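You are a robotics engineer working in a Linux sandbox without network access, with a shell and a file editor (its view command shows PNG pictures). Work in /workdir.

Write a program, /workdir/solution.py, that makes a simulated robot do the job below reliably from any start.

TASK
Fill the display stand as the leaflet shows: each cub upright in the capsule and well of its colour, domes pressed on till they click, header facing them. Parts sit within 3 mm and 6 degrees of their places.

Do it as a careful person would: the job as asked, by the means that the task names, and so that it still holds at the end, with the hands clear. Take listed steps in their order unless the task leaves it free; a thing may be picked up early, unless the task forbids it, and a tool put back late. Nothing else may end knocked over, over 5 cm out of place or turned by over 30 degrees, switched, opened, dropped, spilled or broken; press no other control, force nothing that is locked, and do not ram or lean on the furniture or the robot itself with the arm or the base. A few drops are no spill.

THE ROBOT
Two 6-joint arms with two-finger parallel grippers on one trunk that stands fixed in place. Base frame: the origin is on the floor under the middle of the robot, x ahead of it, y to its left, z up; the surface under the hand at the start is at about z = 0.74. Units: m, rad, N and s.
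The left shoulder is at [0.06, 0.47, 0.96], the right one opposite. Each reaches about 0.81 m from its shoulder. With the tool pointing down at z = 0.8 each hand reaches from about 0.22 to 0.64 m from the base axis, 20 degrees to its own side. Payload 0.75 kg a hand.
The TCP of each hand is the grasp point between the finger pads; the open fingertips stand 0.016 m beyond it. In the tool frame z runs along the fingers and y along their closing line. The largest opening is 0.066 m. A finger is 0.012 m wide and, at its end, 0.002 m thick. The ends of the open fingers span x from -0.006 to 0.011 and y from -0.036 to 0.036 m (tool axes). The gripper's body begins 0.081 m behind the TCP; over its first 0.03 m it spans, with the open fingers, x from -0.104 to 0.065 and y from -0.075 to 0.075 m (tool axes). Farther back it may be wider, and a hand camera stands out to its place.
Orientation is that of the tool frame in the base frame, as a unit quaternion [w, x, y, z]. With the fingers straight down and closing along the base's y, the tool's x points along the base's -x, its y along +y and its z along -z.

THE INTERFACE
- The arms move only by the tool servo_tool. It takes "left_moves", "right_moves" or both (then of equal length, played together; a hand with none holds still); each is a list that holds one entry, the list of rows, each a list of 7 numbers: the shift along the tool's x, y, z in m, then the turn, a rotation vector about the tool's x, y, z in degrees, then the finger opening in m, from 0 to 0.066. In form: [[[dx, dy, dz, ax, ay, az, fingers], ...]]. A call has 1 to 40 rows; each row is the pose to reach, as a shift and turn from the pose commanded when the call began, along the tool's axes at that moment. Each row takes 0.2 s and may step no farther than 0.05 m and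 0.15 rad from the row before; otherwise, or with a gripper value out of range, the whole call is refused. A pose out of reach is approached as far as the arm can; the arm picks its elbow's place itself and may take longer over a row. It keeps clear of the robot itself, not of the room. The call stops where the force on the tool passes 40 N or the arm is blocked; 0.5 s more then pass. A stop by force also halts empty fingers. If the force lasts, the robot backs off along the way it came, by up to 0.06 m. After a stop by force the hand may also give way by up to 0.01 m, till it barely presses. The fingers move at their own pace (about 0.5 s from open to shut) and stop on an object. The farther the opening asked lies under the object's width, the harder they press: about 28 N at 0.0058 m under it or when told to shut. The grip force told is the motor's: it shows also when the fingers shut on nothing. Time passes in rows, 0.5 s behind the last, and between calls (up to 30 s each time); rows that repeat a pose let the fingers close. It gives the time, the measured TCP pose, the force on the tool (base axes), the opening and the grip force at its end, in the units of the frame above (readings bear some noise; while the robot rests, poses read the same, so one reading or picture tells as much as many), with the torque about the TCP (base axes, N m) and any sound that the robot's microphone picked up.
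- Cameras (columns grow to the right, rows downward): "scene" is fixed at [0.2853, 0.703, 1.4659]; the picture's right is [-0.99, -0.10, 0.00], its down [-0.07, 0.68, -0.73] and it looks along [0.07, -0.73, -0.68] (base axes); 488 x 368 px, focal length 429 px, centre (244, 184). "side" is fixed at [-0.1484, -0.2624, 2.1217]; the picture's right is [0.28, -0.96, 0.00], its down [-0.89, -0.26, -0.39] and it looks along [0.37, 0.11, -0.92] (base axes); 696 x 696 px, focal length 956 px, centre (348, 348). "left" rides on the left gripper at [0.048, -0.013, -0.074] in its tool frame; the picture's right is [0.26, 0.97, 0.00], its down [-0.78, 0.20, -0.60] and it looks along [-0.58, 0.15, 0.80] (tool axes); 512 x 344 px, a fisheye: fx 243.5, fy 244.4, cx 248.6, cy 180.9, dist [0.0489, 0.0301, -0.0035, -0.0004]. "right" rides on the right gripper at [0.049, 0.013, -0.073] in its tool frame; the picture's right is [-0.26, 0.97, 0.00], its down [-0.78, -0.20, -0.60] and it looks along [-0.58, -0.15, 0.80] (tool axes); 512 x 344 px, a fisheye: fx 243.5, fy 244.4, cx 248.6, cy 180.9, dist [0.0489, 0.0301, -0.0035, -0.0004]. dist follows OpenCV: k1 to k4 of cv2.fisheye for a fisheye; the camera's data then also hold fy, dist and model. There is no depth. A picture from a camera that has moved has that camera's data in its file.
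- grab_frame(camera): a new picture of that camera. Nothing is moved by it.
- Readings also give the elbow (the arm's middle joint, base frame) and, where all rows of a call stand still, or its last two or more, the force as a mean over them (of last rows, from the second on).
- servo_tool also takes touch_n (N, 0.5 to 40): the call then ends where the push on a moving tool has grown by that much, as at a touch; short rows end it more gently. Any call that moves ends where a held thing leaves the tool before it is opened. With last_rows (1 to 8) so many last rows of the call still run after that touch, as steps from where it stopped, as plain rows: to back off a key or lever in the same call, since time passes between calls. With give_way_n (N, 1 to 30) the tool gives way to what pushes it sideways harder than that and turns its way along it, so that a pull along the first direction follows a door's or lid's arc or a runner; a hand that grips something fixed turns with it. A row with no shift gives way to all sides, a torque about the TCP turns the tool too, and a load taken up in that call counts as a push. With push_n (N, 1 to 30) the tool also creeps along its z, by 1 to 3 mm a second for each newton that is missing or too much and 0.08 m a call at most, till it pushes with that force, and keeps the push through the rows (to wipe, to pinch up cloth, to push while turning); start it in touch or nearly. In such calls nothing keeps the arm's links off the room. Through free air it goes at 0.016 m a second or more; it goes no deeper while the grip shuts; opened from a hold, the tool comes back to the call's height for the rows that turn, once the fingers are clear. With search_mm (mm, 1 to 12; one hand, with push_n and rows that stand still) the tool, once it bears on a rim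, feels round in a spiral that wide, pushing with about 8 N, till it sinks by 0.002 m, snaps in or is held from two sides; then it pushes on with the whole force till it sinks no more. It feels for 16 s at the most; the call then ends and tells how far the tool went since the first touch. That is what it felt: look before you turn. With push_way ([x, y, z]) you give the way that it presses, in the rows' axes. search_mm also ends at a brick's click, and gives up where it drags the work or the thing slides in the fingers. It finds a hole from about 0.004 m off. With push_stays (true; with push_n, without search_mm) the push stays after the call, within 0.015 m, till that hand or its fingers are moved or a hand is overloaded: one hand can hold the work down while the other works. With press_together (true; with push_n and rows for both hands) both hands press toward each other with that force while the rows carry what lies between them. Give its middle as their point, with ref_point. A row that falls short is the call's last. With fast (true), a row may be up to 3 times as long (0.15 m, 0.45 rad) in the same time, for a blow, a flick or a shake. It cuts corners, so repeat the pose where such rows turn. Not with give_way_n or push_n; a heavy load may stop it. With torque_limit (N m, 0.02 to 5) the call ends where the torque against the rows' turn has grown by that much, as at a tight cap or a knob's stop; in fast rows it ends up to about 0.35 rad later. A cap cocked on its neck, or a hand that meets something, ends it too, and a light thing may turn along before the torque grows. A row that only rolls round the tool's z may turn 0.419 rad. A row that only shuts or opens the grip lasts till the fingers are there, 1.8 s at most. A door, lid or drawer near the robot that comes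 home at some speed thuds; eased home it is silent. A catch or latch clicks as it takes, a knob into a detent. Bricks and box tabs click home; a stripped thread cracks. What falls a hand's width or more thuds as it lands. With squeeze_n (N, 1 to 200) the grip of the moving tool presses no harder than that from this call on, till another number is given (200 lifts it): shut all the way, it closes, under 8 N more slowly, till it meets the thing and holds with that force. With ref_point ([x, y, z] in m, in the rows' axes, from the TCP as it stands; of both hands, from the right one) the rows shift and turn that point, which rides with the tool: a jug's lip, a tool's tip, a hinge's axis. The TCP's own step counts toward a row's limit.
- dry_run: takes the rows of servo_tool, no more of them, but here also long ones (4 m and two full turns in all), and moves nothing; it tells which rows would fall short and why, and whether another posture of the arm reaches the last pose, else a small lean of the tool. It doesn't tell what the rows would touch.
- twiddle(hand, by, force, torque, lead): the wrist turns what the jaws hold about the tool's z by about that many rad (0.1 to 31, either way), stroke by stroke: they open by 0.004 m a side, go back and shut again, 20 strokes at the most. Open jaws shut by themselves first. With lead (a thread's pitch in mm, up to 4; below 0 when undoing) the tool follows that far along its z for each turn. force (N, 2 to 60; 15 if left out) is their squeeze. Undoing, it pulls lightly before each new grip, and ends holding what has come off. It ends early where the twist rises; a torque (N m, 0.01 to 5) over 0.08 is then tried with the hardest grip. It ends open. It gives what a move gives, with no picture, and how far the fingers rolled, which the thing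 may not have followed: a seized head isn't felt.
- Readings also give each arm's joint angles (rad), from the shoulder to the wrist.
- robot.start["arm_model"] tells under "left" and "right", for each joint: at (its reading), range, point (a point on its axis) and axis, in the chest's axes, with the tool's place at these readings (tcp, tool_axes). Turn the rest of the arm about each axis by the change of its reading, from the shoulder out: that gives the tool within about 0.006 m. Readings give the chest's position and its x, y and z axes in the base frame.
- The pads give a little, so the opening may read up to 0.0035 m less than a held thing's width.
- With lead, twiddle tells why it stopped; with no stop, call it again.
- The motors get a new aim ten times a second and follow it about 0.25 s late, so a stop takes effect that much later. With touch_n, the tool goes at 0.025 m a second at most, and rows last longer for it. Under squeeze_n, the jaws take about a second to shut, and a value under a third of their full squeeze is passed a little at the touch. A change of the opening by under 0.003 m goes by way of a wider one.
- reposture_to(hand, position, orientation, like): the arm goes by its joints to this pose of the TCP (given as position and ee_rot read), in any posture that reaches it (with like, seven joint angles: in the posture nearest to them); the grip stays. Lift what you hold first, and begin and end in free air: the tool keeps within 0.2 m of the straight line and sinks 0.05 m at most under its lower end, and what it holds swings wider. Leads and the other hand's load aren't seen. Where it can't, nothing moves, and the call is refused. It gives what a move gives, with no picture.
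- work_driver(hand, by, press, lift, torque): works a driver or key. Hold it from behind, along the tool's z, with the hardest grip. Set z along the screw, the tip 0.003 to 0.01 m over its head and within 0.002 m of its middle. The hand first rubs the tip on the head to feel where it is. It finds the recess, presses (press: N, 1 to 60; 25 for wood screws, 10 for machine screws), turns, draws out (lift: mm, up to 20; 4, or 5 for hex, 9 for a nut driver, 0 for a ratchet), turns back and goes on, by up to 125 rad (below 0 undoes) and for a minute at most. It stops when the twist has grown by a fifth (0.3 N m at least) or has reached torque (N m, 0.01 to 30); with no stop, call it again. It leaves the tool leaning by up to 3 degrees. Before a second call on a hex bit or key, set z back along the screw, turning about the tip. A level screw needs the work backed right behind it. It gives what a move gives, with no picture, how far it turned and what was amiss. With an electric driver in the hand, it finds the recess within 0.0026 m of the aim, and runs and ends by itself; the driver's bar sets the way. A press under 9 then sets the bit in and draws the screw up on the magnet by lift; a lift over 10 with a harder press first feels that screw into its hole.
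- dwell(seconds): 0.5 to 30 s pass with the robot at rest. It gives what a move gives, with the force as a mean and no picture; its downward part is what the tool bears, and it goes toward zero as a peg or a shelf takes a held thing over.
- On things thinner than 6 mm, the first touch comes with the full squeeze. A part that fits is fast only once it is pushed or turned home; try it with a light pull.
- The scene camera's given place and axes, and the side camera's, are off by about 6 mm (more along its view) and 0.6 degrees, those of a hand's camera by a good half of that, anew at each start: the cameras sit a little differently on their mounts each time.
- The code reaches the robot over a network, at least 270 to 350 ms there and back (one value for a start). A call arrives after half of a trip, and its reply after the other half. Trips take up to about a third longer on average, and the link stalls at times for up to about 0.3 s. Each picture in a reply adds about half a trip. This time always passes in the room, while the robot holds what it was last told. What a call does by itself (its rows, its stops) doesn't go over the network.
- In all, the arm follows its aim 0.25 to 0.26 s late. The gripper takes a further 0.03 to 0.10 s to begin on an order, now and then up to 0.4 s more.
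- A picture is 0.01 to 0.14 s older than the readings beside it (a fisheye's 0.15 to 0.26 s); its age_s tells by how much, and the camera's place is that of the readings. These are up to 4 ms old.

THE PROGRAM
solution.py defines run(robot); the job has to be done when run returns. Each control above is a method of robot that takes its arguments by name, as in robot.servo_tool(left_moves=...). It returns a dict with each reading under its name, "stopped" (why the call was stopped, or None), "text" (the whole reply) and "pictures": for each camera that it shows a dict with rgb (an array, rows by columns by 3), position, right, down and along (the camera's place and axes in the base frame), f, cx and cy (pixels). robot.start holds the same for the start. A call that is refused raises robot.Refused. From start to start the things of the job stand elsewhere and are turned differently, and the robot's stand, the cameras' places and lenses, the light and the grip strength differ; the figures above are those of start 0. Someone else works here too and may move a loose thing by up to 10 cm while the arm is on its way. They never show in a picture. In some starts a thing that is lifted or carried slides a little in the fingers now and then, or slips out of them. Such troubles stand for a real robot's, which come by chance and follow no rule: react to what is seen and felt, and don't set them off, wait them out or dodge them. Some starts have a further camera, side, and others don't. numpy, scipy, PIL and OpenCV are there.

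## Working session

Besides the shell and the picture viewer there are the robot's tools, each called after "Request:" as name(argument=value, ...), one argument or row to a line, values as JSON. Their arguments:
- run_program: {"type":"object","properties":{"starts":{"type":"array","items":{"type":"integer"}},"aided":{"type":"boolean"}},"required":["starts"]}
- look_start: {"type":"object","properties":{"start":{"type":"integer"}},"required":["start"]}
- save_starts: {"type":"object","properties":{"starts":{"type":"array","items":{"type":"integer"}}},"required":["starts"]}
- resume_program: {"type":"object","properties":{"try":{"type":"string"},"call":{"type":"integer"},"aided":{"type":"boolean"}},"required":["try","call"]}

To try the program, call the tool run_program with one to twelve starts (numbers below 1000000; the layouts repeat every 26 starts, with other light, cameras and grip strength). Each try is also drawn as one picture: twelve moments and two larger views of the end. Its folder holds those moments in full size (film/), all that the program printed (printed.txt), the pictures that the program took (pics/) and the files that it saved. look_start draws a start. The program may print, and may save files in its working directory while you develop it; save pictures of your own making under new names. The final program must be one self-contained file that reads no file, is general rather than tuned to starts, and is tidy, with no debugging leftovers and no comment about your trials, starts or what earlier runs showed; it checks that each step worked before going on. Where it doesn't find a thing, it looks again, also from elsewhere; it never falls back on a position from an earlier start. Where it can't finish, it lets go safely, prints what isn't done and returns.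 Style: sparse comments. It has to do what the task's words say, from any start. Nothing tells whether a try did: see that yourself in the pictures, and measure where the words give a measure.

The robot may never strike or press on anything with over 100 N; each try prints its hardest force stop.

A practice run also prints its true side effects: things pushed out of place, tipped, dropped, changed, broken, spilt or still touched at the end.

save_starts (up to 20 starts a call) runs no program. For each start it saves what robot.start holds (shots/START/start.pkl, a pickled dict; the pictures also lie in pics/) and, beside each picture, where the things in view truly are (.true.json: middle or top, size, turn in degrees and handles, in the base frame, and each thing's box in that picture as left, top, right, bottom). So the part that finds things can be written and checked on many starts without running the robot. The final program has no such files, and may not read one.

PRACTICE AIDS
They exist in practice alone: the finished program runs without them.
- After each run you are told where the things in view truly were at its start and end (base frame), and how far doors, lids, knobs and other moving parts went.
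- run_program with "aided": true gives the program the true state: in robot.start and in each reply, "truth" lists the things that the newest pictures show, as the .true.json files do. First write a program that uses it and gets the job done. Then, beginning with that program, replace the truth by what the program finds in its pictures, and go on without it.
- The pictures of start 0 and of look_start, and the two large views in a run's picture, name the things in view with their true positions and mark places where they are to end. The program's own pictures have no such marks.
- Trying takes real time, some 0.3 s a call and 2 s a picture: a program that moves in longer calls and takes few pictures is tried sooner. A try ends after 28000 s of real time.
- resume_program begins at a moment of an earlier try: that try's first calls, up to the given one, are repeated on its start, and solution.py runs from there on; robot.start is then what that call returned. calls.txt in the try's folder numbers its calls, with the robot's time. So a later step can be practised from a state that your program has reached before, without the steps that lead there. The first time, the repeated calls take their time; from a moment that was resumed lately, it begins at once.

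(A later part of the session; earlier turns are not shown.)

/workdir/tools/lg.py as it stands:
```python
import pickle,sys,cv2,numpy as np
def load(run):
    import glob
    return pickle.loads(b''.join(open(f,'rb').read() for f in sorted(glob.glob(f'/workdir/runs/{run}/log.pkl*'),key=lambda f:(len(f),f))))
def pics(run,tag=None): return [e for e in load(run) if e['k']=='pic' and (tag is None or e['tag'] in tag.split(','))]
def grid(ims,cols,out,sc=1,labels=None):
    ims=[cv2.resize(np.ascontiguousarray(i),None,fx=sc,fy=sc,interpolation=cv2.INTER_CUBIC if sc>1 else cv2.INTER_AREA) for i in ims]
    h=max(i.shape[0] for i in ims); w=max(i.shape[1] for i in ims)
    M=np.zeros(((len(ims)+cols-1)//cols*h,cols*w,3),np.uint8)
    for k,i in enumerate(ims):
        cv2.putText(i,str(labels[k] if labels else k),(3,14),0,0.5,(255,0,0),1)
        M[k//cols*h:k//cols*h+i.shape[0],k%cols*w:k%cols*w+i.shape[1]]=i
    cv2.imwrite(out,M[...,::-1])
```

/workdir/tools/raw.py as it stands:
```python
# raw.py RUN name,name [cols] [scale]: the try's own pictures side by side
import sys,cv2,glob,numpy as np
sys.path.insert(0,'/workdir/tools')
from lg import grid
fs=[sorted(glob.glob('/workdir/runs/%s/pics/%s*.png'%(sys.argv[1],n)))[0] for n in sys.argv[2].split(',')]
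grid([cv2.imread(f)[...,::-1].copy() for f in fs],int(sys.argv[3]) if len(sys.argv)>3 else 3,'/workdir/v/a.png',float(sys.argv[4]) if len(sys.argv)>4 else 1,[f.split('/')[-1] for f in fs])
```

```bash
cd /workdir && cat src/h_scene.py src/e_shapes.py; cat tools/rawfit.py
```

```text
# ---------------------------------------------------------------- what is where

LEAST_SCORE = {"stand": 0.45, "insert": 0.65, "card": 0.62, "cup tray": 0.5, "cub tray": 0.55, "leaflet": 0.55,
               "cup": 0.7, "cub": 0.4, "dome": 0.7}
# The share of a thing's edges that fit when its pose is beyond doubt, and below which it isn't there.
SURE = {"stand": 0.6, "insert": 0.6, "cup": 0.6, "cub": 0.74, "dome": 0.5, "card": 0.65}
LEAST_SHARE = {"stand": 0.35, "insert": 0.4, "cup": 0.35, "cub": 0.5, "dome": 0.33, "card": 0.35}
RESTING, ASKEW = prior((10, 10, 3), (0.7, 0.7, 9)), prior((10, 10, 5), (12, 12, 12))
# How freely a part sits in the hand, in mm and degrees along the tool's axes, and the angles it may swing by.
# A dome's outline says nothing of its tilt.
IN_HAND = {"insert": ((3, 1.5, 2), (0.7, 3, 0.7), range(-8, 9, 4)), "cup": ((3, 1.5, 2), (3, 4, 3), range(-30, 31, 10)),
           "cub": ((3, 1.5, 2), (3, 4, 3), range(-30, 31, 10)), "dome": ((3, 1.5, 2), (0.1, 0.1, 0.1), [0]),
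           "card": ((4, 0.2, 4), (0.1, 4, 0.1), range(-20, 21, 4))}
# Heights of the seats over the insert's underside.
SEAT = {"cup": 0.006, "cub": 0.010, "dome": 0.0245}


class Scene:
    def __init__(self):
        self.stand, self.insert, self.card, self.holder = map(Thing, ("stand", "insert", "card", "holder"))
        self.cups, self.cubs, domes = ([Thing(kind, colour) for colour in COLOURS] for kind in SEAT)
        self.trays, self.leaflet = [Thing("cup tray"), Thing("cub tray")], Thing("leaflet")
        self.parts = [self.insert, *self.cups, *self.cubs, *domes, self.card]
        self.things = [self.stand, *self.parts, self.holder, *self.trays, self.leaflet]
        self.stand.mounted, self.edge = True, 0.17

    def place_of(self, thing):
        """Where a part belongs, in the stand's frame."""
        if thing is self.card:
            return pose((0, 0.036, 0.008))
        recess = pose((0, -0.0112, 0.008))
        return recess if thing is self.insert else shifted(recess, well(thing.colour) + SEAT[thing.kind] * UP)

    def goal_of(self, thing):
        return self.stand.T @ self.place_of(thing)

    def before(self, thing):
        """The parts that are yet to be mounted before one is due."""
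        return [part for part in self.parts[:self.parts.index(thing)] if not part.mounted]

    def matching(self, kind, thing):
        return next(part for part in self.parts if (part.kind, part.colour) == (kind, thing.colour))

    def at_seat(self, thing):
        return norm((thing.middle() - self.goal_of(thing)[:3, 3])[:2]) < 0.025

    def in_cup(self, thing):
        return thing.kind == "cub" and self.at_seat(thing) and self.matching("cup", thing).mounted

    def floor(self, point):
        """The height of the table or tray under a point."""
        inside = [room_beside(point, tray.footprint()) < 0 for tray in self.trays if tray.T is not None]
        return TABLE + 0.004 * np.any(inside)

    def free_cells(self, thing):
        """The cells that no other thing takes up and where this one has not been looked for in vain."""
        free = CELLS[..., 0] > (0.55 if thing is self.leaflet else self.edge - 0.01)
        under = [*self.trays, self.holder] + self.display * (thing.kind == "cub" and self.insert.mounted)
        for other in self.things:
            if other.T is not None and other is not thing and other not in under:
                room = 0.11 if thing is self.leaflet else 0.012
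                free = free & (room_beside(CELLS, other.footprint())[..., 0] > room * (not thing.kind.endswith("tray")))
        for point in thing.absent:
            free = free & (norm(CELLS - point[:2], axis=-1) > 0.025)
        return free

    def find(self, views, things, near=None):
        """Places things by pictures, the clearest of each kind first. Those that don't show are left without a pose."""
        allowed = True if near is None else norm(CELLS - near[:2], axis=-1) < 0.18
        for kind in LEAST_SCORE:
            wanted = [thing for thing in things if thing.kind == kind]
            chart = Chart(views, self.card if wanted and kind in CLOUDS and self.card.T is not None else None)
            for thing in wanted:
                thing.T = None
            while wanted:
                matches = [(*chart.match(thing, allowed & self.free_cells(thing)), thing) for thing in wanted]
                score, T, thing = max(matches, key=lambda match: match[0])
                wanted.remove(thing)
                if score > LEAST_SCORE[kind]:
                    thing.T = shifted(T, (self.floor(T[:3, 3]) - TABLE) * (kind in CLOUDS) * UP)
        if self.stand in things and self.stand.T is not None:
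            views = sorted(views, key=lambda view: norm(view.pose[:3, 3] - self.stand.T[:3, 3]))
            views = [view for view in views if in_view(view, self.stand) > 0.7][:5]
            self.stand.T = max(turned(self.stand.T, (0, 180)),
                               key=lambda T: sum(sight(view, stand_edges, T)[1] for view in views))
        if self.card in things and self.card.T is not None:
            self.holder.T = shifted(self.card.T, -0.006 * UP)

    def shape_of(self, things):
        """The edges of things that nothing hides, as one body in the frame of the first."""
        T = things[0].T
        solid = [thing for thing in self.things if thing.T is not None and thing.kind != "dome"]
        blocks = [np.concatenate([other.blocks() for other in solid if other is not thing] + [TRUNK]) for thing in things]

        def shape(eye):
            edges = []
            for thing, others in zip(things, blocks):
                relative = inv(T) @ thing.T
                for edge in thing.edges(apply(inv(relative), eye)):
                    edges.append(edge.only(~hidden(apply(thing.T, edge.points), apply(T, eye), others)).moved(relative))
            return joined(edges)

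        return shape

    def measure(self, things, view, weights, poses=None, span=0.0, plane=LEVEL):
        """Fits things, as one body, to a picture, beginning at the likeliest of some poses of the first.
        Returns that thing's pose and the share of the edges that fit."""
        shape, poses = self.shape_of(things), [things[0].T] if poses is None else poses

        def best_of(starts):
            no_spin = [np.r_[0, 0, 0, T[:3, 2]] * 500 * (things[0].kind in ROUND) for T in starts]
            return max((fit([view], [shape], [T], [np.vstack([weights, row])])[0][:2] for T, row in zip(starts, no_spin)),
                       key=lambda result: result[1])

        T, share = best_of((search(view, shape, poses, span, plane) if span else poses)[:1 + min(len(poses) // 6, 5)])
        if things[0].kind == "cub" and len(poses) > 20 and share < SURE["cub"]:
            # The search may take one petal of the flower for another, or the cub's back for its front.
            return best_of(T @ pose(rot=rz(np.arange(0, 360, 36) * DEG)))
        return T, share

    def guesses(self, thing, known):
        """Ever wider guesses at how a loose thing lies: poses, and how firmly to keep to them."""
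        seat, at_seat = self.goal_of(thing), self.at_seat(thing)
        floor = seat[2, 3] if at_seat else self.floor(thing.middle())
        turns = [0] if known or thing.kind in ROUND else range(0, 360, 15) if thing.kind == "cub" else range(-6, 7, 3)
        if tilt_of(thing.T) < 3 * DEG:
            for lift in (0, 0.006, -0.006):
                yield turned(thing.resting(rz(yaw_of(thing.T)), floor + lift), turns), RESTING
        yield turned(thing.T, [0] if thing.kind in ROUND else (-6, 0, 6)), ASKEW
        if thing.kind in CLOUDS and not known and at_seat:
            yield [seat @ pose(0.002 * UP, turn(tilt * DEG * way) @ rz(spin * DEG)) for tilt in (16, 32, 48)
                   for way in around(12) for spin in ((-30, 0, 30) if thing.kind == "cub" else [0])], ASKEW
        elif thing.kind in ("cup", "cub") and not known:
            spins = range(0, 360, 45) if thing.kind == "cub" else [0]
            tilts = (0, 85) if thing.kind == "cub" else (0, 25, 60, 95, 135, 180)
            yield [thing.resting(rz(yaw * DEG) @ ry(tilt * DEG) @ rz(spin * DEG), floor) for tilt in tilts
                   for yaw in range(0, 360, 20) for spin in (spins if tilt else [0])], ASKEW

    def see_loose(self, thing, view, known=False):
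        """Measures a thing near where it is thought, or known, to be. False if it isn't there."""
        best = (None, LEAST_SHARE[thing.kind] - 0.05)
        for poses, weights in self.guesses(thing, known):
            if thing.kind == "dome" and weights is ASKEW and best[0] is not None:
                break
            T, share = self.measure([thing], view, weights, poses, 0.006 if known else 0.018)
            best = (T, share) if share > best[1] + 0.05 else best
            if share > SURE[thing.kind]:
                break
        if best[0] is not None:
            thing.T = best[0]
        return best[0] is not None

    def see_card(self, view):
        """Measures the card from its front or back. False if it isn't there."""
        T, share = self.measure([self.card], view, prior((10, 10, 5), (4, 4, 8)), turned(self.card.T, (-6, 0, 6)), 0.018)
        if share > LEAST_SHARE["card"]:
            self.card.T = T
        return share > LEAST_SHARE["card"]

    @property
    def display(self):
        return [member for member in (self.stand, self.insert, *self.cups) if member.mounted]

    def move_display(self, T):
        change = T @ inv(self.stand.T)
        for thing in self.things:
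            if thing.mounted:
                thing.T = change @ thing.T

    def see_display(self, view, doubt, thing=None):
        """Measures the stand and what is mounted on it, lastly the cup that a thing goes into.
        doubt is how many mm off it may be. False if it isn't there."""
        T, share = self.measure(self.display, view, prior((doubt, doubt, min(doubt, 5)), (1, 1, doubt / 2)),
                                turned(levelled(self.stand.T), np.array([-1, 0, 1]) * doubt / 8), 0.0012 * doubt)
        if share < LEAST_SHARE["stand"]:
            return False
        if thing and thing.kind in LONG:
            # Over a long part, a camera looks along the stand and can't tell how far that way it lies.
            T = T @ pose((apply(inv(T), self.stand.T[:3, 3])[0], 0, 0))
        self.move_display(T)
        if thing and thing.kind in ("cub", "dome"):
            cup = self.matching("cup", thing)
            T, share = self.measure([cup], view, prior((0.7, 0.7, 0.4), (0.1, 0.1, 0.1)))
            if share > LEAST_SHARE["cup"]:
                self.move_display(shifted(self.stand.T, T[:3, 3] - cup.T[:3, 3]))
        return True

    def ends_fit(self, view):
        """True if the edges that run across the display fit a picture. The others would fit anywhere along it."""
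        shape, weights = self.shape_of(self.display), prior((5, 5, 5), (1, 1, 2))
        T, _ = self.measure(self.display, view, weights, span=0.009)
        return fit([view], [lambda eye: [edge.only(np.abs(edge.along[:, 0]) < 0.7) for edge in shape(eye)]],
                   [T], [10 * weights], [2])[0][1] > 0.5

    def register(self, view, things):
        """Corrects a picture's place by things in it. False if they don't show."""
        T, share = self.measure(things, view, prior((10, 10, 6), (1, 1, 2)), span=0.018)
        if share > LEAST_SHARE[things[0].kind]:
            view.correction = things[0].T @ inv(T)
        return share > LEAST_SHARE[things[0].kind]

    def see_against_display(self, thing, views, weights):
        """Measures a long part and the display together, in pictures from two sides. False if they don't show."""
        (stand, share, _), (T, own_share, _) = fit(
            views, [self.shape_of(self.display), self.shape_of([thing])], [levelled(self.stand.T), thing.T],
            [prior((5, 5, 5), (0.4, 0.4, 2)), weights])
        if share < LEAST_SHARE["stand"] or own_share < LEAST_SHARE[thing.kind]:
            return False
        self.move_display(stand)
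        thing.T = T
        return True

    def error_of(self, thing, views):
        """How far a part is off its seat: mm sideways and in height, degrees of tilt and of turn. None if it isn't there."""
        thing.T = self.goal_of(thing)
        if len(views) > 1:
            self.register(views[1], self.display)
            weights = prior((4, 4, 4), (2, 2, 2))
            if thing is self.card:
                weights = prior((1, 0.2, 4), (0.7, 2, 0.1), thing.T[:3, :3])
                stuck = [thing.T @ pose(z * UP, ry(a * DEG)) for z in np.arange(0, 0.03, 0.006) for a in (0, -3, 3, -7, 7)]
                thing.T, _ = self.measure([thing], views[1], weights, stuck, 0.0015, thing.T[:3, [0, 2]].T)
            seen = self.see_against_display(thing, views, weights)
        else:
            poses = turned(thing.T, [0] if thing.kind != "cub" else range(-45, 46, 5) if thing.mounted else range(0, 360, 10))
            thing.T, share = self.measure([thing], views[0], prior((2, 2, 1.5), (5, 5, 12)), poses, 0.003)
            seen = share > LEAST_SHARE[thing.kind]
        error = apart(thing.T, self.goal_of(thing))
        middle = 1000 * (thing.middle() - thing.middle(self.goal_of(thing)))
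        return np.array([norm(middle[:2]), max(middle[2], 0), norm(error[3:5]) / DEG, error[5] / DEG]) if seen else None

    def fallen_cubs(self, view):
        """The cubs that a picture of the display's front doesn't show standing in their capsules."""
        if apply(inv(self.stand.T), view.pose[:3, 3])[1] > 0 or not self.see_display(view, 8):
            return []
        weights = prior((1, 1, 1), (2, 2, 2))
        return [cub for cub in self.cubs if self.measure([cub], view, weights, span=0.002)[1] < LEAST_SHARE["cub"]]

    def see_held(self, arm, view):
        """Measures how a thing sits between the fingers, where it may have slid. False if it can't be made out."""
        thing, hand = arm.held, arm.tcp
        shifts, turns, slides = IN_HAND[thing.kind]
        weights = prior(shifts, turns, hand[:3, :3])
        span, plane = (0.018, hand[:3, [0, 2]].T) if thing.kind in ("card", "dome") else (0.0075, LEVEL)
        if thing is self.card:
            thing.T = hand @ squared(thing.in_hand)
        if thing.kind == "cub" and thing.stood:
            # From above, a tilt towards one finger looks like a shift. A cub that was gripped standing has none.
            across, up = hand[:3, 1], thing.T[:3, 2]
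            weights[3:] = prior(shifts, (0.2, 4, 4), np.c_[np.cross(across, up), across, up])[3:]
        T, share = self.measure([thing], view, weights)
        if share < SURE[thing.kind]:
            pad = pose((0.003, 0, 0.013))
            slid = [hand @ pad @ pose((0, 0, z), ry(angle * DEG)) @ inv(hand @ pad) @ thing.T
                    for z in (0, 0.004) for angle in slides]
            other, other_share = self.measure([thing], view, weights / 1.5, slid, span, plane)
            # A cup's lip looks much the same from just below as from just above.
            mirrored = thing.kind == "cup" and apply(inv(other), view.pose[:3, 3])[2] < thing.height
            if other_share > share + 0.1 and not mirrored:
                T, share = other, other_share
        if share > LEAST_SHARE[thing.kind]:
            thing.T, thing.in_hand = T, inv(hand) @ T
        return share > LEAST_SHARE[thing.kind]


# ---------------------------------------------------------------- the parts
# Each part's frame lies under its middle, with z up and the display's front towards -y.

PITCH = 0.068
INSERT = np.array([0.102, 0.027, 0.014])
STAND = 0.001 * np.array([[(-110, -44.4, 0), (110, 44.4, 8)], [(-107.7, -43.8, 8), (107.7, 21.2, 13)],
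                          [(-106.7, 29, 8), (-90, 43, 38)], [(90, 29, 8), (106.7, 43, 38)]])
CUP = lathe([(0.0247 * np.sqrt(1 - ((z - 0.02) / 0.022) ** 2), z) for z in np.linspace(0, 0.0183, 12)] + [(0.0204, 0.0233)])
DOME = lathe([(0.025, 0)] + [(0.025 * np.cos(a), 0.005 + 0.025 * np.sin(a)) for a in np.linspace(0, np.pi / 2, 16)])
CARD = np.array([0.1, 0.0015, 0.11])
HEAD = np.array([0, 0, 0.0229])
FLOWER = np.array([0, 0, 0.0344])
# Head, snout, ears, arms and feet, then the body, then the flower: centre and radii.
CUB = 0.001 * np.array(
    [(0, 0, 22.9, 12.1, 10, 10.7), (0, -9.7, 20, 3.8, 1.8, 2.6)]
    + [(s * x, *rest) for s in (-1, 1) for x, *rest in
       ((10.1, 0, 28.7, 2.5, 1.9, 3), (8, -0.8, 9.1, 2.1, 2.2, 2.5), (4.5, -5.3, 2.3, 2.5, 2.6, 2.1))]
    + [(0, 0, 6, 6.3, 5.8, 7), (0, 0, 34.4, 4, 4, 2.2)]
    + [(-3.4 * y, 3.4 * x, 34.4, 2.9, 2.9, 2.2) for x, y, _ in around(5)])
SLIMMER = {"pink": 0.0, "blue": 0.00037, "yellow": 0.00037}


def well(colour):
    return np.array([(COLOURS.index(colour) - 1) * PITCH, 0, 0])


def stand_edges(eye):
    return [box_outline("green-red", STAND, eye, 0.005, 8), box_outline("green", STAND, eye, 0.015, 5)]


def insert_edges(eye):
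    x, y, z = INSERT
    edges = []
    for colour in COLOURS:
        edges += [circle(colour, well(colour) + z * UP, 0.0244, 40, "ridge"),
                  circle(colour, well(colour) + 0.006 * UP, 0.0127, 20)]
    for s in (-1, 1):
        edges += [straight("light", (-x, s * y, z), (x, s * y, z), (0, s, 0), 30, 0.03),
                  straight("light", (s * x, -y, z), (s * x, y, z), (s, 0, 0), 10)]
    return joined(edges)


def cup_edges(colour, eye, seated):
    """In its well, a cup's outline is lost in the well's ring of the same colour."""
    lip = [circle("dark", 0.0237 * UP, 0.0196, 48), circle("light", 0.0233 * UP, 0.02045, 48, "ridge")]
    return lip if seated else lip + [outline(colour, CUP, eye, 60)]


def cub_edges(colour, eye):
    names = np.array([colour] * 8 + [""] + ["purple"] * 6)
    return lumps_outline(names, CUB[:, :3], CUB[:, 3:] - SLIMMER[colour], eye)


def dome_edges(eye):
    return [outline("glass", 0.975 * DOME, eye, 90)]


def card_edges(eye):
    x, y, z = CARD
    return [box_outline("no blue", np.array([[(-x, -y, 0), (x, y, z)]]), eye, (0.005, 0.005, 0.0025), 1, "step")]


def rim(x, y):
    return [(s * (x - 6), 0, 6, y, 0, 16) for s in (-1, 1)] + [(0, s * (y - 6), x, 6, 0, 16) for s in (-1, 1)]


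# Upright blocks that enclose each kind of thing: x, y, half length, half width, rounding and top, in mm.
BLOCKS = {
    "stand": [(0, 0, 110, 44.4, 0, 8), (0, -11.3, 107.7, 32.5, 0, 13), (-98.4, 36, 8.4, 7, 0, 38),
              (98.4, 36, 8.4, 7, 0, 38)],
    "insert": [(0, 0, 102, 27, 0, 14)],
    "cup": [(0, 0, 0, 0, 24.5, 23)],
    "cub": [(0, 0, 0, 0, 12.5, 37)],
    "dome": [(0, 0, 0, 0, 25, 15), (0, 0, 0, 0, 22, 23), (0, 0, 0, 0, 16, 30)],
    "card": [(0, 0, 100, 2, 0, 110)],
    "holder": [(0, 0, 60, 26, 0, 24)],
    "leaflet": [(0, 0, 215, 100 - 16 * k, 0, 45 * (k + 1)) for k in range(6)],
    "cup tray": rim(100, 135),
    "cub tray": rim(95, 55),
}
ROUND, LONG = ("cup", "dome"), ("insert", "card")
CLOUDS = {"cup": CUP, "dome": DOME,
          "cub": (CUB[:, None, :3] + CUB[:, None, 3:] * unit(np.array(list(np.ndindex(3, 3, 3))) - 1.0)).reshape(-1, 3)}


class Thing:
    def __init__(self, kind, colour="", T=None):
        self.kind, self.colour, self.T = kind, colour, T
        self.sizes = 0.001 * np.array(BLOCKS[kind])
        self.in_hand, self.mounted, self.stood, self.absent = None, False, False, []

    def __str__(self):
        return f"{self.colour} {self.kind}".strip()

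    def edges(self, eye):
        if self.kind == "cup":
            return cup_edges(self.colour, eye, self.mounted)
        if self.kind == "cub":
            return cub_edges(self.colour, eye)
        return {"stand": stand_edges, "insert": insert_edges, "dome": dome_edges, "card": card_edges}[self.kind](eye)

    @property
    def height(self):
        return self.sizes[:, 5].max()

    @property
    def reach(self):
        """How far the thing extends from its upright axis."""
        return (norm(np.abs(self.sizes[:, :2]) + self.sizes[:, 2:4], axis=1) + self.sizes[:, 4]).max()

    def middle(self, T=None):
        return apply(self.T if T is None else T, self.height / 2 * UP)

    def blocks(self, T=None):
        """Rows of x, y, yaw, half length, half width, rounding, bottom and top."""
        T = self.T if T is None else T
        if tilt_of(T) > 25 * DEG and self.kind in CLOUDS:
            x, y, z = self.middle(T)
            return np.array([(x, y, 0, 0, 0, max(self.reach, self.height / 2), z - self.reach, z + self.reach)])
        rows = []
        for x, y, length, width, rounding, top in self.sizes:
            x, y, z = apply(T, (x, y, top / 2))
            rows.append((x, y, yaw_of(T), length, width, rounding, z - top / 2, z + top / 2))
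        return np.array(rows)

    def footprint(self):
        half = (np.abs(self.sizes[:, :2]) + self.sizes[:, 2:4]).max(0)
        return np.array([(*self.middle()[:2], yaw_of(self.T), *half, self.sizes[0, 4], TABLE, TABLE + self.height)])

    def lowest(self, T):
        return apply(T, CLOUDS.get(self.kind, [0 * UP]))[:, 2].min()

    def resting(self, rot, floor):
        """The thing with other axes, its middle over the same spot and its lowest point on the floor."""
        T = pose(self.middle() - rot[:, 2] * self.height / 2, rot)
        return shifted(T, (floor - self.lowest(T)) * UP)

    def hull(self):
        """Points round the thing. The card gets room below, as it may droop between the fingers."""
        if self.kind in CLOUDS:
            return np.r_[self.reach * around(12), self.reach * around(12) + self.height * UP]
        (length, width), bottom = self.sizes[0, 2:4], -0.035 * (self.kind == "card")
        return np.array([(x, y, bottom) for x in np.linspace(-length, length, 15) for y in (-width, 0, width)]
                        + [(x, 0, self.height) for x in (-length, 0, length)])
exec(open('/workdir/tools/lib.py').read())
import json
def rawpic(run,name):
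    f=sorted(glob.glob('/workdir/runs/%s/pics/%s*.png'%(run,name)))[0]; p=json.load(open(f[:-3]+'json')); p['rgb']=cv2.imread(f)[...,::-1].copy(); return p,f.split('_')[-1][:-4]
def rawarms(run):
    st=start(int(run.split('start')[1])); arms={}
    for s in('left','right'):
        A=arms[s]=Arm(Fake(st),s); A.v0=View(st['pictures'][s],A); find_mount(A,[A.v0])
    return arms
def rawview(arms,run,name,gap):
    p,h=rawpic(run,name); A=arms[h]; A.motor=A.ik(camera_pose(p)@inv(A.given_mount)); A.gap=gap
    return View(p,A,A.v0.white),A
def rawcal(run,arms):
    S=Scene(); V=[]
    for f in sorted(glob.glob('/workdir/runs/%s/pics/*.png'%run)):
        n=f.split('/')[-1]
        if n.startswith('000'): continue
        if 'scene' in n: break
        V.append(rawview(arms,run,n[:-4],0.066)[0])
    S.find(V,[S.stand,S.insert]); calibrate(list(arms.values()),V,[S.stand,S.insert]); return S
```

```bash
cd /workdir && python tools/raw.py 044_start120 270,272,278,282,283,285,287,290,293,295,299,302,304,307,312,316,322,333 4 0.9; cp v/a.png v/b.png; ls runs/044_start123/pics | grep png | tail -12 | tr '\n' ' '; cat runs/044_start123/calls.txt | tail -22 | cut -c1-250; tail -70 runs/044_start120/calls.txt | cut -c1-200
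```

```text
040_right.png 043_right.png 046_right.png 048_right.png 051_right.png 054_scene.png 057_left.png 059_left.png 065_left.png 073_left.png 075_left.png 078_left.png 40 98.3 s servo_tool
41 98.6 s grab_frame
42 123.7 s servo_tool
43 124.0 s grab_frame
44 126.8 s servo_tool
45 127.1 s grab_frame
46 129.5 s servo_tool
47 131.2 s servo_tool
48 133.4 s servo_tool
49 135.9 s servo_tool
50 136.2 s grab_frame
51 143.0 s servo_tool
52 144.4 s servo_tool
53 146.7 s servo_tool
54 149.4 s servo_tool
55 155.2 s servo_tool
56 155.5 s grab_frame
57 161.6 s servo_tool
58 161.9 s grab_frame
59 166.2 s servo_tool
60 166.5 s grab_frame
61 173.5 s servo_tool
221 541.2 s grab_frame
222 544.1 s servo_tool
223 546.2 s servo_tool
224 547.6 s servo_tool
225 549.1 s servo_tool
226 550.7 s servo_tool
227 552.8 s servo_tool
228 555.3 s servo_tool
229 560.3 s servo_tool
230 560.6 s grab_frame
231 563.7 s servo_tool
232 564.0 s grab_frame
233 566.3 s servo_tool
234 568.1 s servo_tool
235 571.0 s servo_tool
236 573.0 s servo_tool
237 575.5 s servo_tool
238 575.8 s grab_frame
239 582.3 s servo_tool
240 586.9 s servo_tool
241 587.2 s grab_frame
242 588.1 s grab_frame
243 593.0 s servo_tool
244 593.4 s grab_frame
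245 597.3 s servo_tool
246 597.6 s grab_frame
247 599.6 s servo_tool
248 601.1 s servo_tool
249 601.4 s grab_frame
250 603.7 s servo_tool
251 607.7 s servo_tool
252 608.0 s grab_frame
253 612.3 s servo_tool
254 612.6 s grab_frame
255 614.8 s servo_tool
256 616.3 s servo_tool
257 616.6 s grab_frame
258 618.9 s servo_tool
259 622.5 s servo_tool
260 622.8 s grab_frame
261 627.3 s servo_tool
262 627.7 s grab_frame
263 629.7 s servo_tool
264 631.2 s servo_tool
265 631.5 s grab_frame
266 633.8 s servo_tool
267 637.5 s servo_tool
268 641.5 s servo_tool
269 645.5 s servo_tool
270 645.8 s grab_frame
271 647.9 s servo_tool
272 649.3 s servo_tool
273 649.6 s grab_frame
274 651.9 s servo_tool
275 654.1 s servo_tool
276 656.0 s servo_tool
277 662.6 s servo_tool
278 666.9 s servo_tool
279 667.2 s grab_frame
280 670.2 s servo_tool
281 672.2 s servo_tool
282 673.6 s servo_tool
283 675.6 s servo_tool
284 677.2 s servo_tool
285 679.3 s servo_tool
286 681.7 s servo_tool
287 687.7 s servo_tool
288 693.8 s servo_tool
289 694.1 s grab_frame
290 730.1 s servo_tool
```

View /workdir/v/b.png

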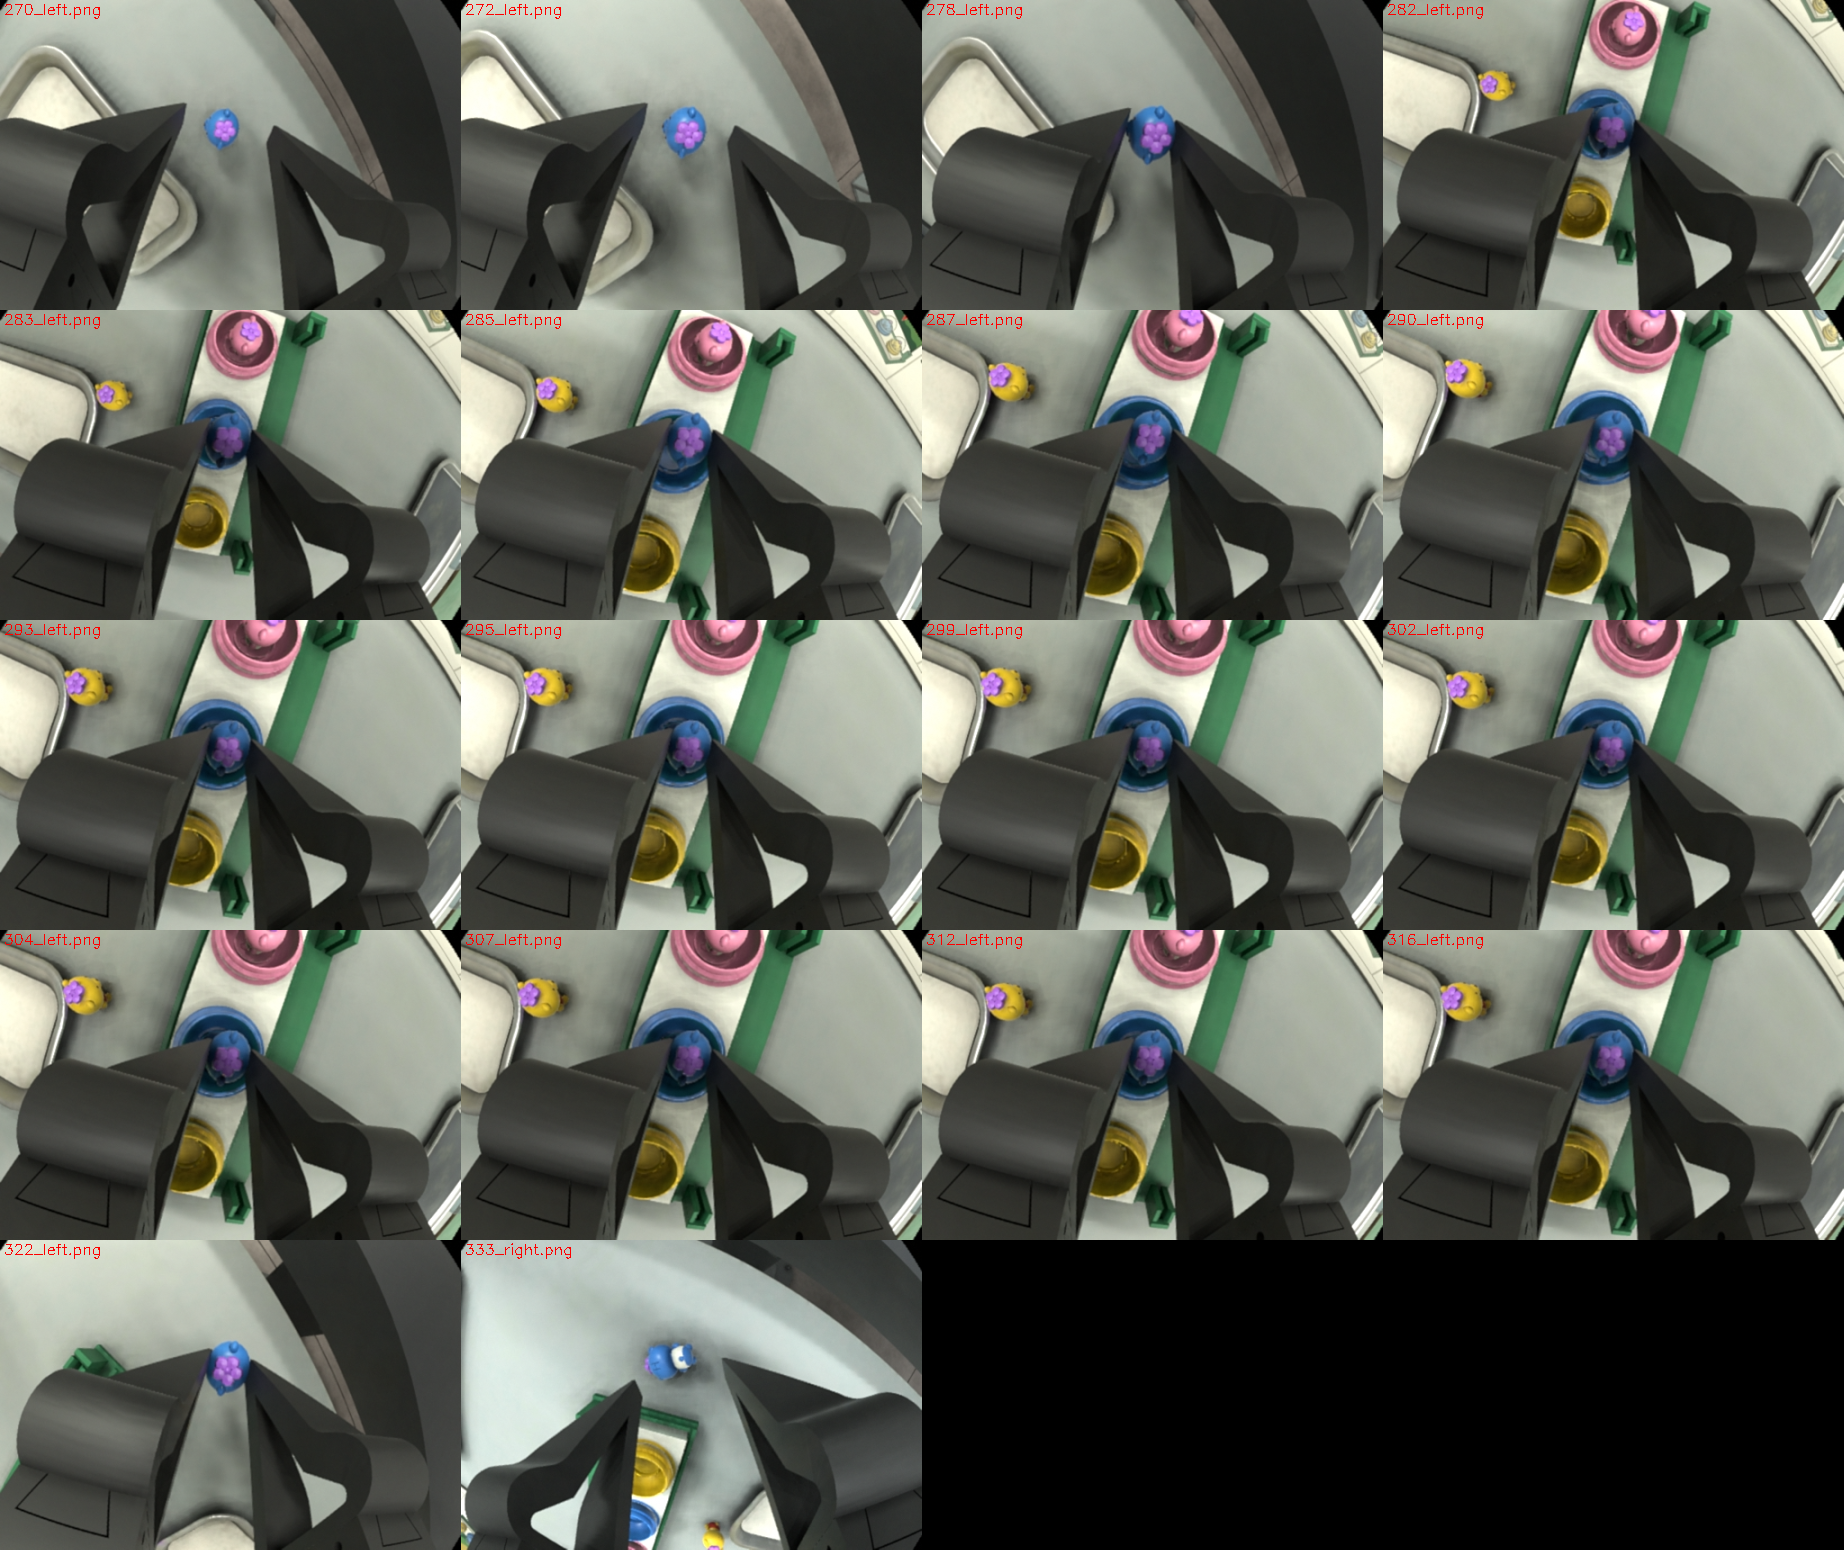

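Request:
save_starts(
  starts=[120,123],
)

```text
shots/120: start.pkl, pics/000_scene.true.json, pics/000_right.true.json, pics/000_left.true.json, pics/000_side.true.json
shots/123: start.pkl, pics/000_scene.true.json, pics/000_right.true.json, pics/000_left.true.json, pics/000_side.true.json
```

```bash
cd /workdir && python tools/raw.py 044_start123 054,057,059,065,073,075,078 4 0.9; sed -n 1,264p src/b_arm.py
```

```text
# ---------------------------------------------------------------- arms

UPPER_ARM, ELBOW_BEND = np.hypot(0.3, 0.05955), np.arctan2(0.05955, 0.3)
FOREARM, HAND = 0.3, 0.1998
OPEN = 0.066
# The joints' working limits, and how far they may be passed in need.
JOINT_LOW = np.array([-2.0, -1.6, 0.72, -1.9, 0.3, -2.95])
JOINT_HIGH = np.array([2.0, 1.16, 2.8, 1.9, 2.1, 2.95])
RESERVE = np.array([0.09, 0.09, 0.09, 0.09, 0.06, 0.03])
STIFFNESS = np.array([43, 265, 227, 10, 37, 10])
RUN_UP = np.array([0.9, 3, 1.5, 0, 0, 0]) * DEG
NOISE = np.random.default_rng(0).normal(size=(500, 6))


def by_rows(*stations):
    """Poses along straight lines through stations, a slow row apart."""
    rows = [stations[0]]
    for start, end in zip(stations, stations[1:]):
        way = untwist(inv(start) @ end)
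        count = int(np.ceil(max(norm(way[:3]), 0.2 * norm(way[3:])) / 0.008))
        rows += [start @ twist(way * (k + 1) / count) for k in range(count)]
    return rows


class Arm:
    """One arm. True joint angles are the motors' plus an offset; the left ones are mirrored to share one model."""

    def __init__(self, robot, side):
        self.robot, self.side, self.sign = robot, side, 1 if side == "left" else -1
        start = robot.start
        self.mirror = np.array([-self.sign, 1, 1, -self.sign, 1, -self.sign])
        self.shoulder = np.round(np.add(start["chest position"], start["arm_model"][side]["point"][1]), 3)
        self.stops = (np.delete(start["arm_model"][side]["range"], 2, 0) + (0.01, -0.01)).T
        self.offset, self.opening, self.held, self.other = np.zeros(6), OPEN, None, None
        self.clicks, self.bumped, self.failed, self.lags = 0, False, [], []
        self.read(start)
        self.anchor()
        self.mount = self.given_mount = inv(self.command) @ camera_pose(start["pictures"][side])

    def fk(self, q):
        swing, lift, bend, roll, pitch, spin = np.moveaxis(q, -1, 0)
        upper, fore = rz(swing) @ ry(lift + ELBOW_BEND), rz(swing) @ ry(lift + bend)
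        rot = fore @ rz(roll) @ ry(pitch) @ rz(spin)
        return pose(self.shoulder + upper[..., 2] * UPPER_ARM + fore[..., 2] * FOREARM + rot[..., 2] * HAND, rot)

    def ik(self, T):
        """Joint angles for one pose or many; the arm is stretched towards those out of reach."""
        w = T[..., :3, 3] - T[..., :3, 2] * HAND - self.shoulder
        far = np.clip(norm(w, axis=-1), 0.02, UPPER_ARM + FOREARM - 1e-9)
        swing = np.arctan2(w[..., 1], w[..., 0])
        lift = np.arctan2(np.hypot(w[..., 0], w[..., 1]), w[..., 2])
        lift = lift - np.arccos((UPPER_ARM ** 2 + far ** 2 - FOREARM ** 2) / (2 * UPPER_ARM * far))
        bend = np.pi - np.arccos((UPPER_ARM ** 2 + FOREARM ** 2 - far ** 2) / (2 * UPPER_ARM * FOREARM))
        m = np.swapaxes(rz(swing) @ ry(lift + bend), -1, -2) @ T[..., :3, :3]
        return np.stack([swing, lift - ELBOW_BEND, bend + ELBOW_BEND, np.arctan2(m[..., 1, 2], m[..., 0, 2]),
                         np.arccos(np.clip(m[..., 2, 2], -1, 1)), np.arctan2(m[..., 2, 1], -m[..., 2, 0])], -1)

    def jacobian(self, q):
        return np.array([self.fk(q + 1e-5 * e)[:3, 3] - self.fk(q)[:3, 3] for e in np.eye(6)]).T / 1e-5

    def slack(self, T):
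        """How far the joints are from their working limits at a pose; -1 where one has used up its reserve."""
        motor = self.ik(T) - self.offset
        slack = np.minimum(motor - JOINT_LOW, JOINT_HIGH - motor)
        return (slack / np.where(slack < 0, RESERVE, RESERVE.max())).min(-1)

    def bearing(self, point):
        return np.arctan2(point[..., 1] - self.shoulder[1], point[..., 0] - self.shoulder[0])

    def read(self, reply):
        """Takes over the readings; the finer position reading refines the coarse joint readings."""
        q = np.delete(reply[self.side + "_joint angles"], 2) * self.mirror
        J, rest = self.jacobian(q), reply[self.side + "_position"] - self.fk(q)[:3, 3]
        self.motor = q + J.T @ np.linalg.solve(J @ J.T + 0.002 * np.eye(3), rest)
        self.reply, self.gap = reply, reply[self.side + "_finger_gap"]
        if self.held:
            self.held.T = self.tcp @ self.held.in_hand
        self.clicks += "snap" in str(reply.get("heard"))
        self.bumped |= any(word in str(reply.get("stopped")) for word in ("force", "blocked"))

    def anchor(self):
        """At the start and after a stop, the robot's command is the measured pose."""
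        self.command, self.play = self.fk(self.motor), np.zeros(6)

    @property
    def tcp(self):
        return self.fk(self.motor + self.offset)

    def as_read(self, T):
        return self.fk(self.ik(T) - self.offset)

    @property
    def tip(self):
        """The point that is steered, in the tool's frame: the foot of what the hand holds."""
        return self.held.in_hand[:, 3] if self.held else np.eye(4)[3]

    @property
    def sag(self):
        """The middle of each joint's band, as it shows while the hand is in free air."""
        return self.ik(self.command) - self.motor - self.play * self.band / 2

    @property
    def band(self):
        """Friction: a joint stands still while its command moves within a band of this width."""
        return np.array([0.57, 3.5 * self.polar(self.tcp)[0], 0.75, 0.15, 0.15, 0.5]) * DEG

    def send(self, commands, opening=None, **options):
        """Plays commanded poses as rows. False if the robot stopped or fell short on the way."""
        self.opening = self.opening if opening is None else float(np.clip(opening, 0, OPEN))
        commands, before, aims = list(commands), self.motor, self.ik(np.array([self.command, *commands]))
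        while commands:
            rows, last = [], np.zeros(6)
            while len(rows) < min(40, len(commands)) and norm(last[3:]) < 2.4:
                k = len(rows)
                x = untwist(inv(self.command) @ commands[k])
                if norm(x[:3] - last[:3]) > 0.048 or norm(x[3:] - last[3:]) > 0.145:
                    commands.insert(k, self.command @ twist((x + last) / 2))
                    continue
                rows.append([*x[:3].tolist(), *np.degrees(x[3:]).tolist(), self.opening])
                last = x
            self.read(self.robot.servo_tool(**{self.side + "_moves": [rows]}, **options))
            self.command, commands = commands[len(rows) - 1], commands[len(rows):]
            if self.reply["stopped"]:
                self.other.read(self.reply)
                self.other.anchor()
            if self.reply["stopped"] or "out of reach" in self.reply["text"]:
                self.anchor()
                return False
        self.track_play(np.diff(aims, axis=0), self.motor - before)
        return True

    def track_play(self, steps, moved):
        """Keeps where each joint's command lies in its band, from -1 to 1."""
        half, net = self.band / 2, steps.sum(0)
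        slid = (np.abs(moved) > 0.15 * DEG) & (moved * net > 0)
        seen = np.where(slid, np.sign(moved), np.clip(self.play + (net - moved) / half, -1, 1))
        for step in steps:
            self.play = np.clip(self.play + step / half, -1, 1)
        self.play = np.where(np.abs(steps).sum(0) < np.abs(net) + 0.1 * DEG, seen, self.play)

    def polar(self, T):
        """A pose as the wrist's distance and bearing from the shoulder, height, relative heading, lean and roll."""
        wrist = T[:3, 3] - T[:3, 2] * HAND
        heading, roll = np.arctan2(-T[0, 1], T[1, 1]), np.arcsin(T[2, 1])
        lean, spin = np.arctan2(-T[2, 0], -T[2, 2]), self.ik(T)[5]
        return np.array([norm((wrist - self.shoulder)[:2]), self.bearing(wrist), T[2, 3],
                         wrap(heading - self.bearing(wrist) + spin) - spin, lean, roll])

    def from_polar(self, polar):
        far, bearing, z, heading, lean, roll = np.moveaxis(polar, -1, 0)
        rot = rz(bearing + heading) @ rx(roll) @ pointing(0.0, lean)
        p = self.shoulder + far[..., None] * rz(bearing)[..., 0] + rot[..., 2] * HAND
        p[..., 2] = z
        return pose(p, rot)

    def sweep(self, stations, step=0.035):
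        """Poses through polar stations, a row apart, easing in and out."""
        stations = np.array(stations)
        s = np.linspace(0, len(stations) - 1, 20 * len(stations))
        fine = np.array([np.interp(s, range(len(stations)), column) for column in stations.T]).T
        poses = self.from_polar(fine)
        change = np.maximum(norm(np.diff(poses[:, :3, 3], axis=0), axis=1),
                            0.2 * norm(np.diff(poses[:, :3, :3], axis=0), axis=(1, 2)))
        along = np.r_[0, np.cumsum(change + 1e-9)]
        s = np.linspace(0, 1, int(1.3 * along[-1] / step) + 3)[1:]
        s = (0.6 * s * s * (3 - 2 * s) + 0.4 * s) * along[-1]
        return self.from_polar(np.array([np.interp(s, along, column) for column in fine.T]).T)

    def follow(self, poses, opening=None):
        """Follows a path through free air as far as the joints allow. False if the hand doesn't arrive."""
        self.lags, angles = [], np.clip(self.ik(poses) - self.offset, *self.stops)
        if not self.send(self.fk(np.r_[angles, angles[-1:]]), opening):
            return False
        if norm(self.miss(poses[-1])[0]) > 0.03:
            self.anchor()
            return False
        return True

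    def nudge(self, shift):
        """Shifts the command, in base axes."""
        last = shifted(self.command, shift)
        return self.send(by_rows(self.command, last)[1:] + [last] * 2)

    def miss(self, goal):
        """The shift and the turn that would take the hand to a pose."""
        goal, here = self.as_read(goal), self.fk(self.motor)
        return (goal - here)[:3] @ self.tip, turn_vector(goal[:3, :3] @ here[:3, :3].T)

    def command_for(self, wanted, rot):
        """The command with given axes that, for all the doubt about the friction, best shifts the hand as wanted."""
        gaps = np.array([1 - self.play, -1 - self.play])[:, None] * self.band / 2
        upper, lower = gaps + NOISE[:32].reshape(2, 16, 6) * (0.2 * np.abs(gaps) + 0.03 * DEG)
        command = pose(self.command[:3] @ self.tip - rot @ self.tip[:3], rot)
        aim, shift = self.ik(self.command), wanted
        for spread in (0.006, 0.002, 0.0007, 0.0002):
            shifts = shift + spread * NOISE[:, :3] * (np.arange(len(NOISE)) > 0)[:, None]
            step = (self.ik(shifted(command, shifts)) - aim)[:, None]
            moved = np.maximum(step - upper, 0) + np.minimum(step - lower, 0)
            reached = (self.fk(self.motor + moved) - self.fk(self.motor))[..., :3, :] @ self.tip
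            cost = ((reached - wanted) ** 2 @ (1, 1, 0.4)).mean(1) + 0.002 * ((shifts - wanted) ** 2).sum(1)
            shift = shifts[cost.argmin()]
        return shifted(command, shift)

    def steer(self, goal, turning=False):
        """Takes the hand straight to a pose or, without turning, to its position."""
        wanted, rot = self.miss(goal)[0], self.command[:3, :3]
        if turning:
            move = self.ik(goal) - self.offset - self.motor
            slack = (np.clip(move / (0.2 * DEG), -1, 1) - self.play) * self.band / 2
            rot = self.fk(self.ik(self.command) + move + slack)[:3, :3]
        last = self.command_for(wanted, rot)
        first = self.command_for(0.003 * unit(wanted), self.command[:3, :3]) if norm(wanted) > 0.007 else last
        return self.send(by_rows(first, last) + [last] * 3)

    def glide(self, goal, tries=1):
        """Comes down on a pose, each time by the same run-up, so that the joints lag alike and that can be allowed for.
        From there the hand goes on down straight."""
        for _ in range(tries):
            ways = np.r_[1, np.sign(self.ik(shifted(goal, -0.001 * UP)) - self.ik(goal))[1:3], 0, 0, 0]
            lag = np.mean(self.lags[-3:], 0) if self.lags else self.sag + ways * self.band / 2
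            q = self.ik(goal) - self.offset + lag
            aim, slack = self.fk(q), self.fk(self.ik(self.command) - (ways + self.play * ways ** 2) * self.band / 2)
            back = shifted(aim, apply(self.fk(q - ways * RUN_UP) - aim, -HAND * UP) + 0.012 * UP)
            rows = by_rows(slack, shifted(slack, 0.008 * UP), back, shifted(aim, 0.008 * UP), aim)
            if not self.send(rows + [aim] * 2):
                self.failed.append(goal)
                raise Trouble(f"the {self.side} arm was stopped over the {self.held}'s seat")
            self.lags.append(q - self.motor)
            if norm(self.miss(goal)[0] * (1, 1, 0.3)) < 0.0008:
                return

    def bear_down(self, force):
        """Adds to the downward push of a hand that rests on something, without pushing it sideways."""
        J = self.jacobian(self.motor)
        return self.nudge(-force * (J / STIFFNESS) @ J[2])

    def unload(self, sag):
        """Takes back a push, so that the hand stays where it is when it lets go."""
        self.send([self.fk(self.motor + sag)] * 3)
        self.play = np.zeros(6)

    def descend(self, goal, tries=2):
        """Lowers the hand to a position or till it meets something. Returns how far above it the hand stays."""
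        sag = self.sag
        for _ in range(tries):
            self.steer(goal)
            shift = self.miss(goal)[0]
            if shift[2] < -0.001:
                self.unload(sag)
            if norm(shift * (1, 1, 0.7)) < 0.001:
                break
        return -self.miss(goal)[0][2]

    def sink(self, goal):
        """After a glide, goes on down to a pose's height or till the hand meets something."""
        sag = self.sag
        self.nudge(self.miss(goal)[0][2] * UP)
        if self.miss(goal)[0][2] < -0.001:
            self.unload(sag)

    def grip(self, opening, **options):
        return self.send([self.command] * 3, opening, **options)
```

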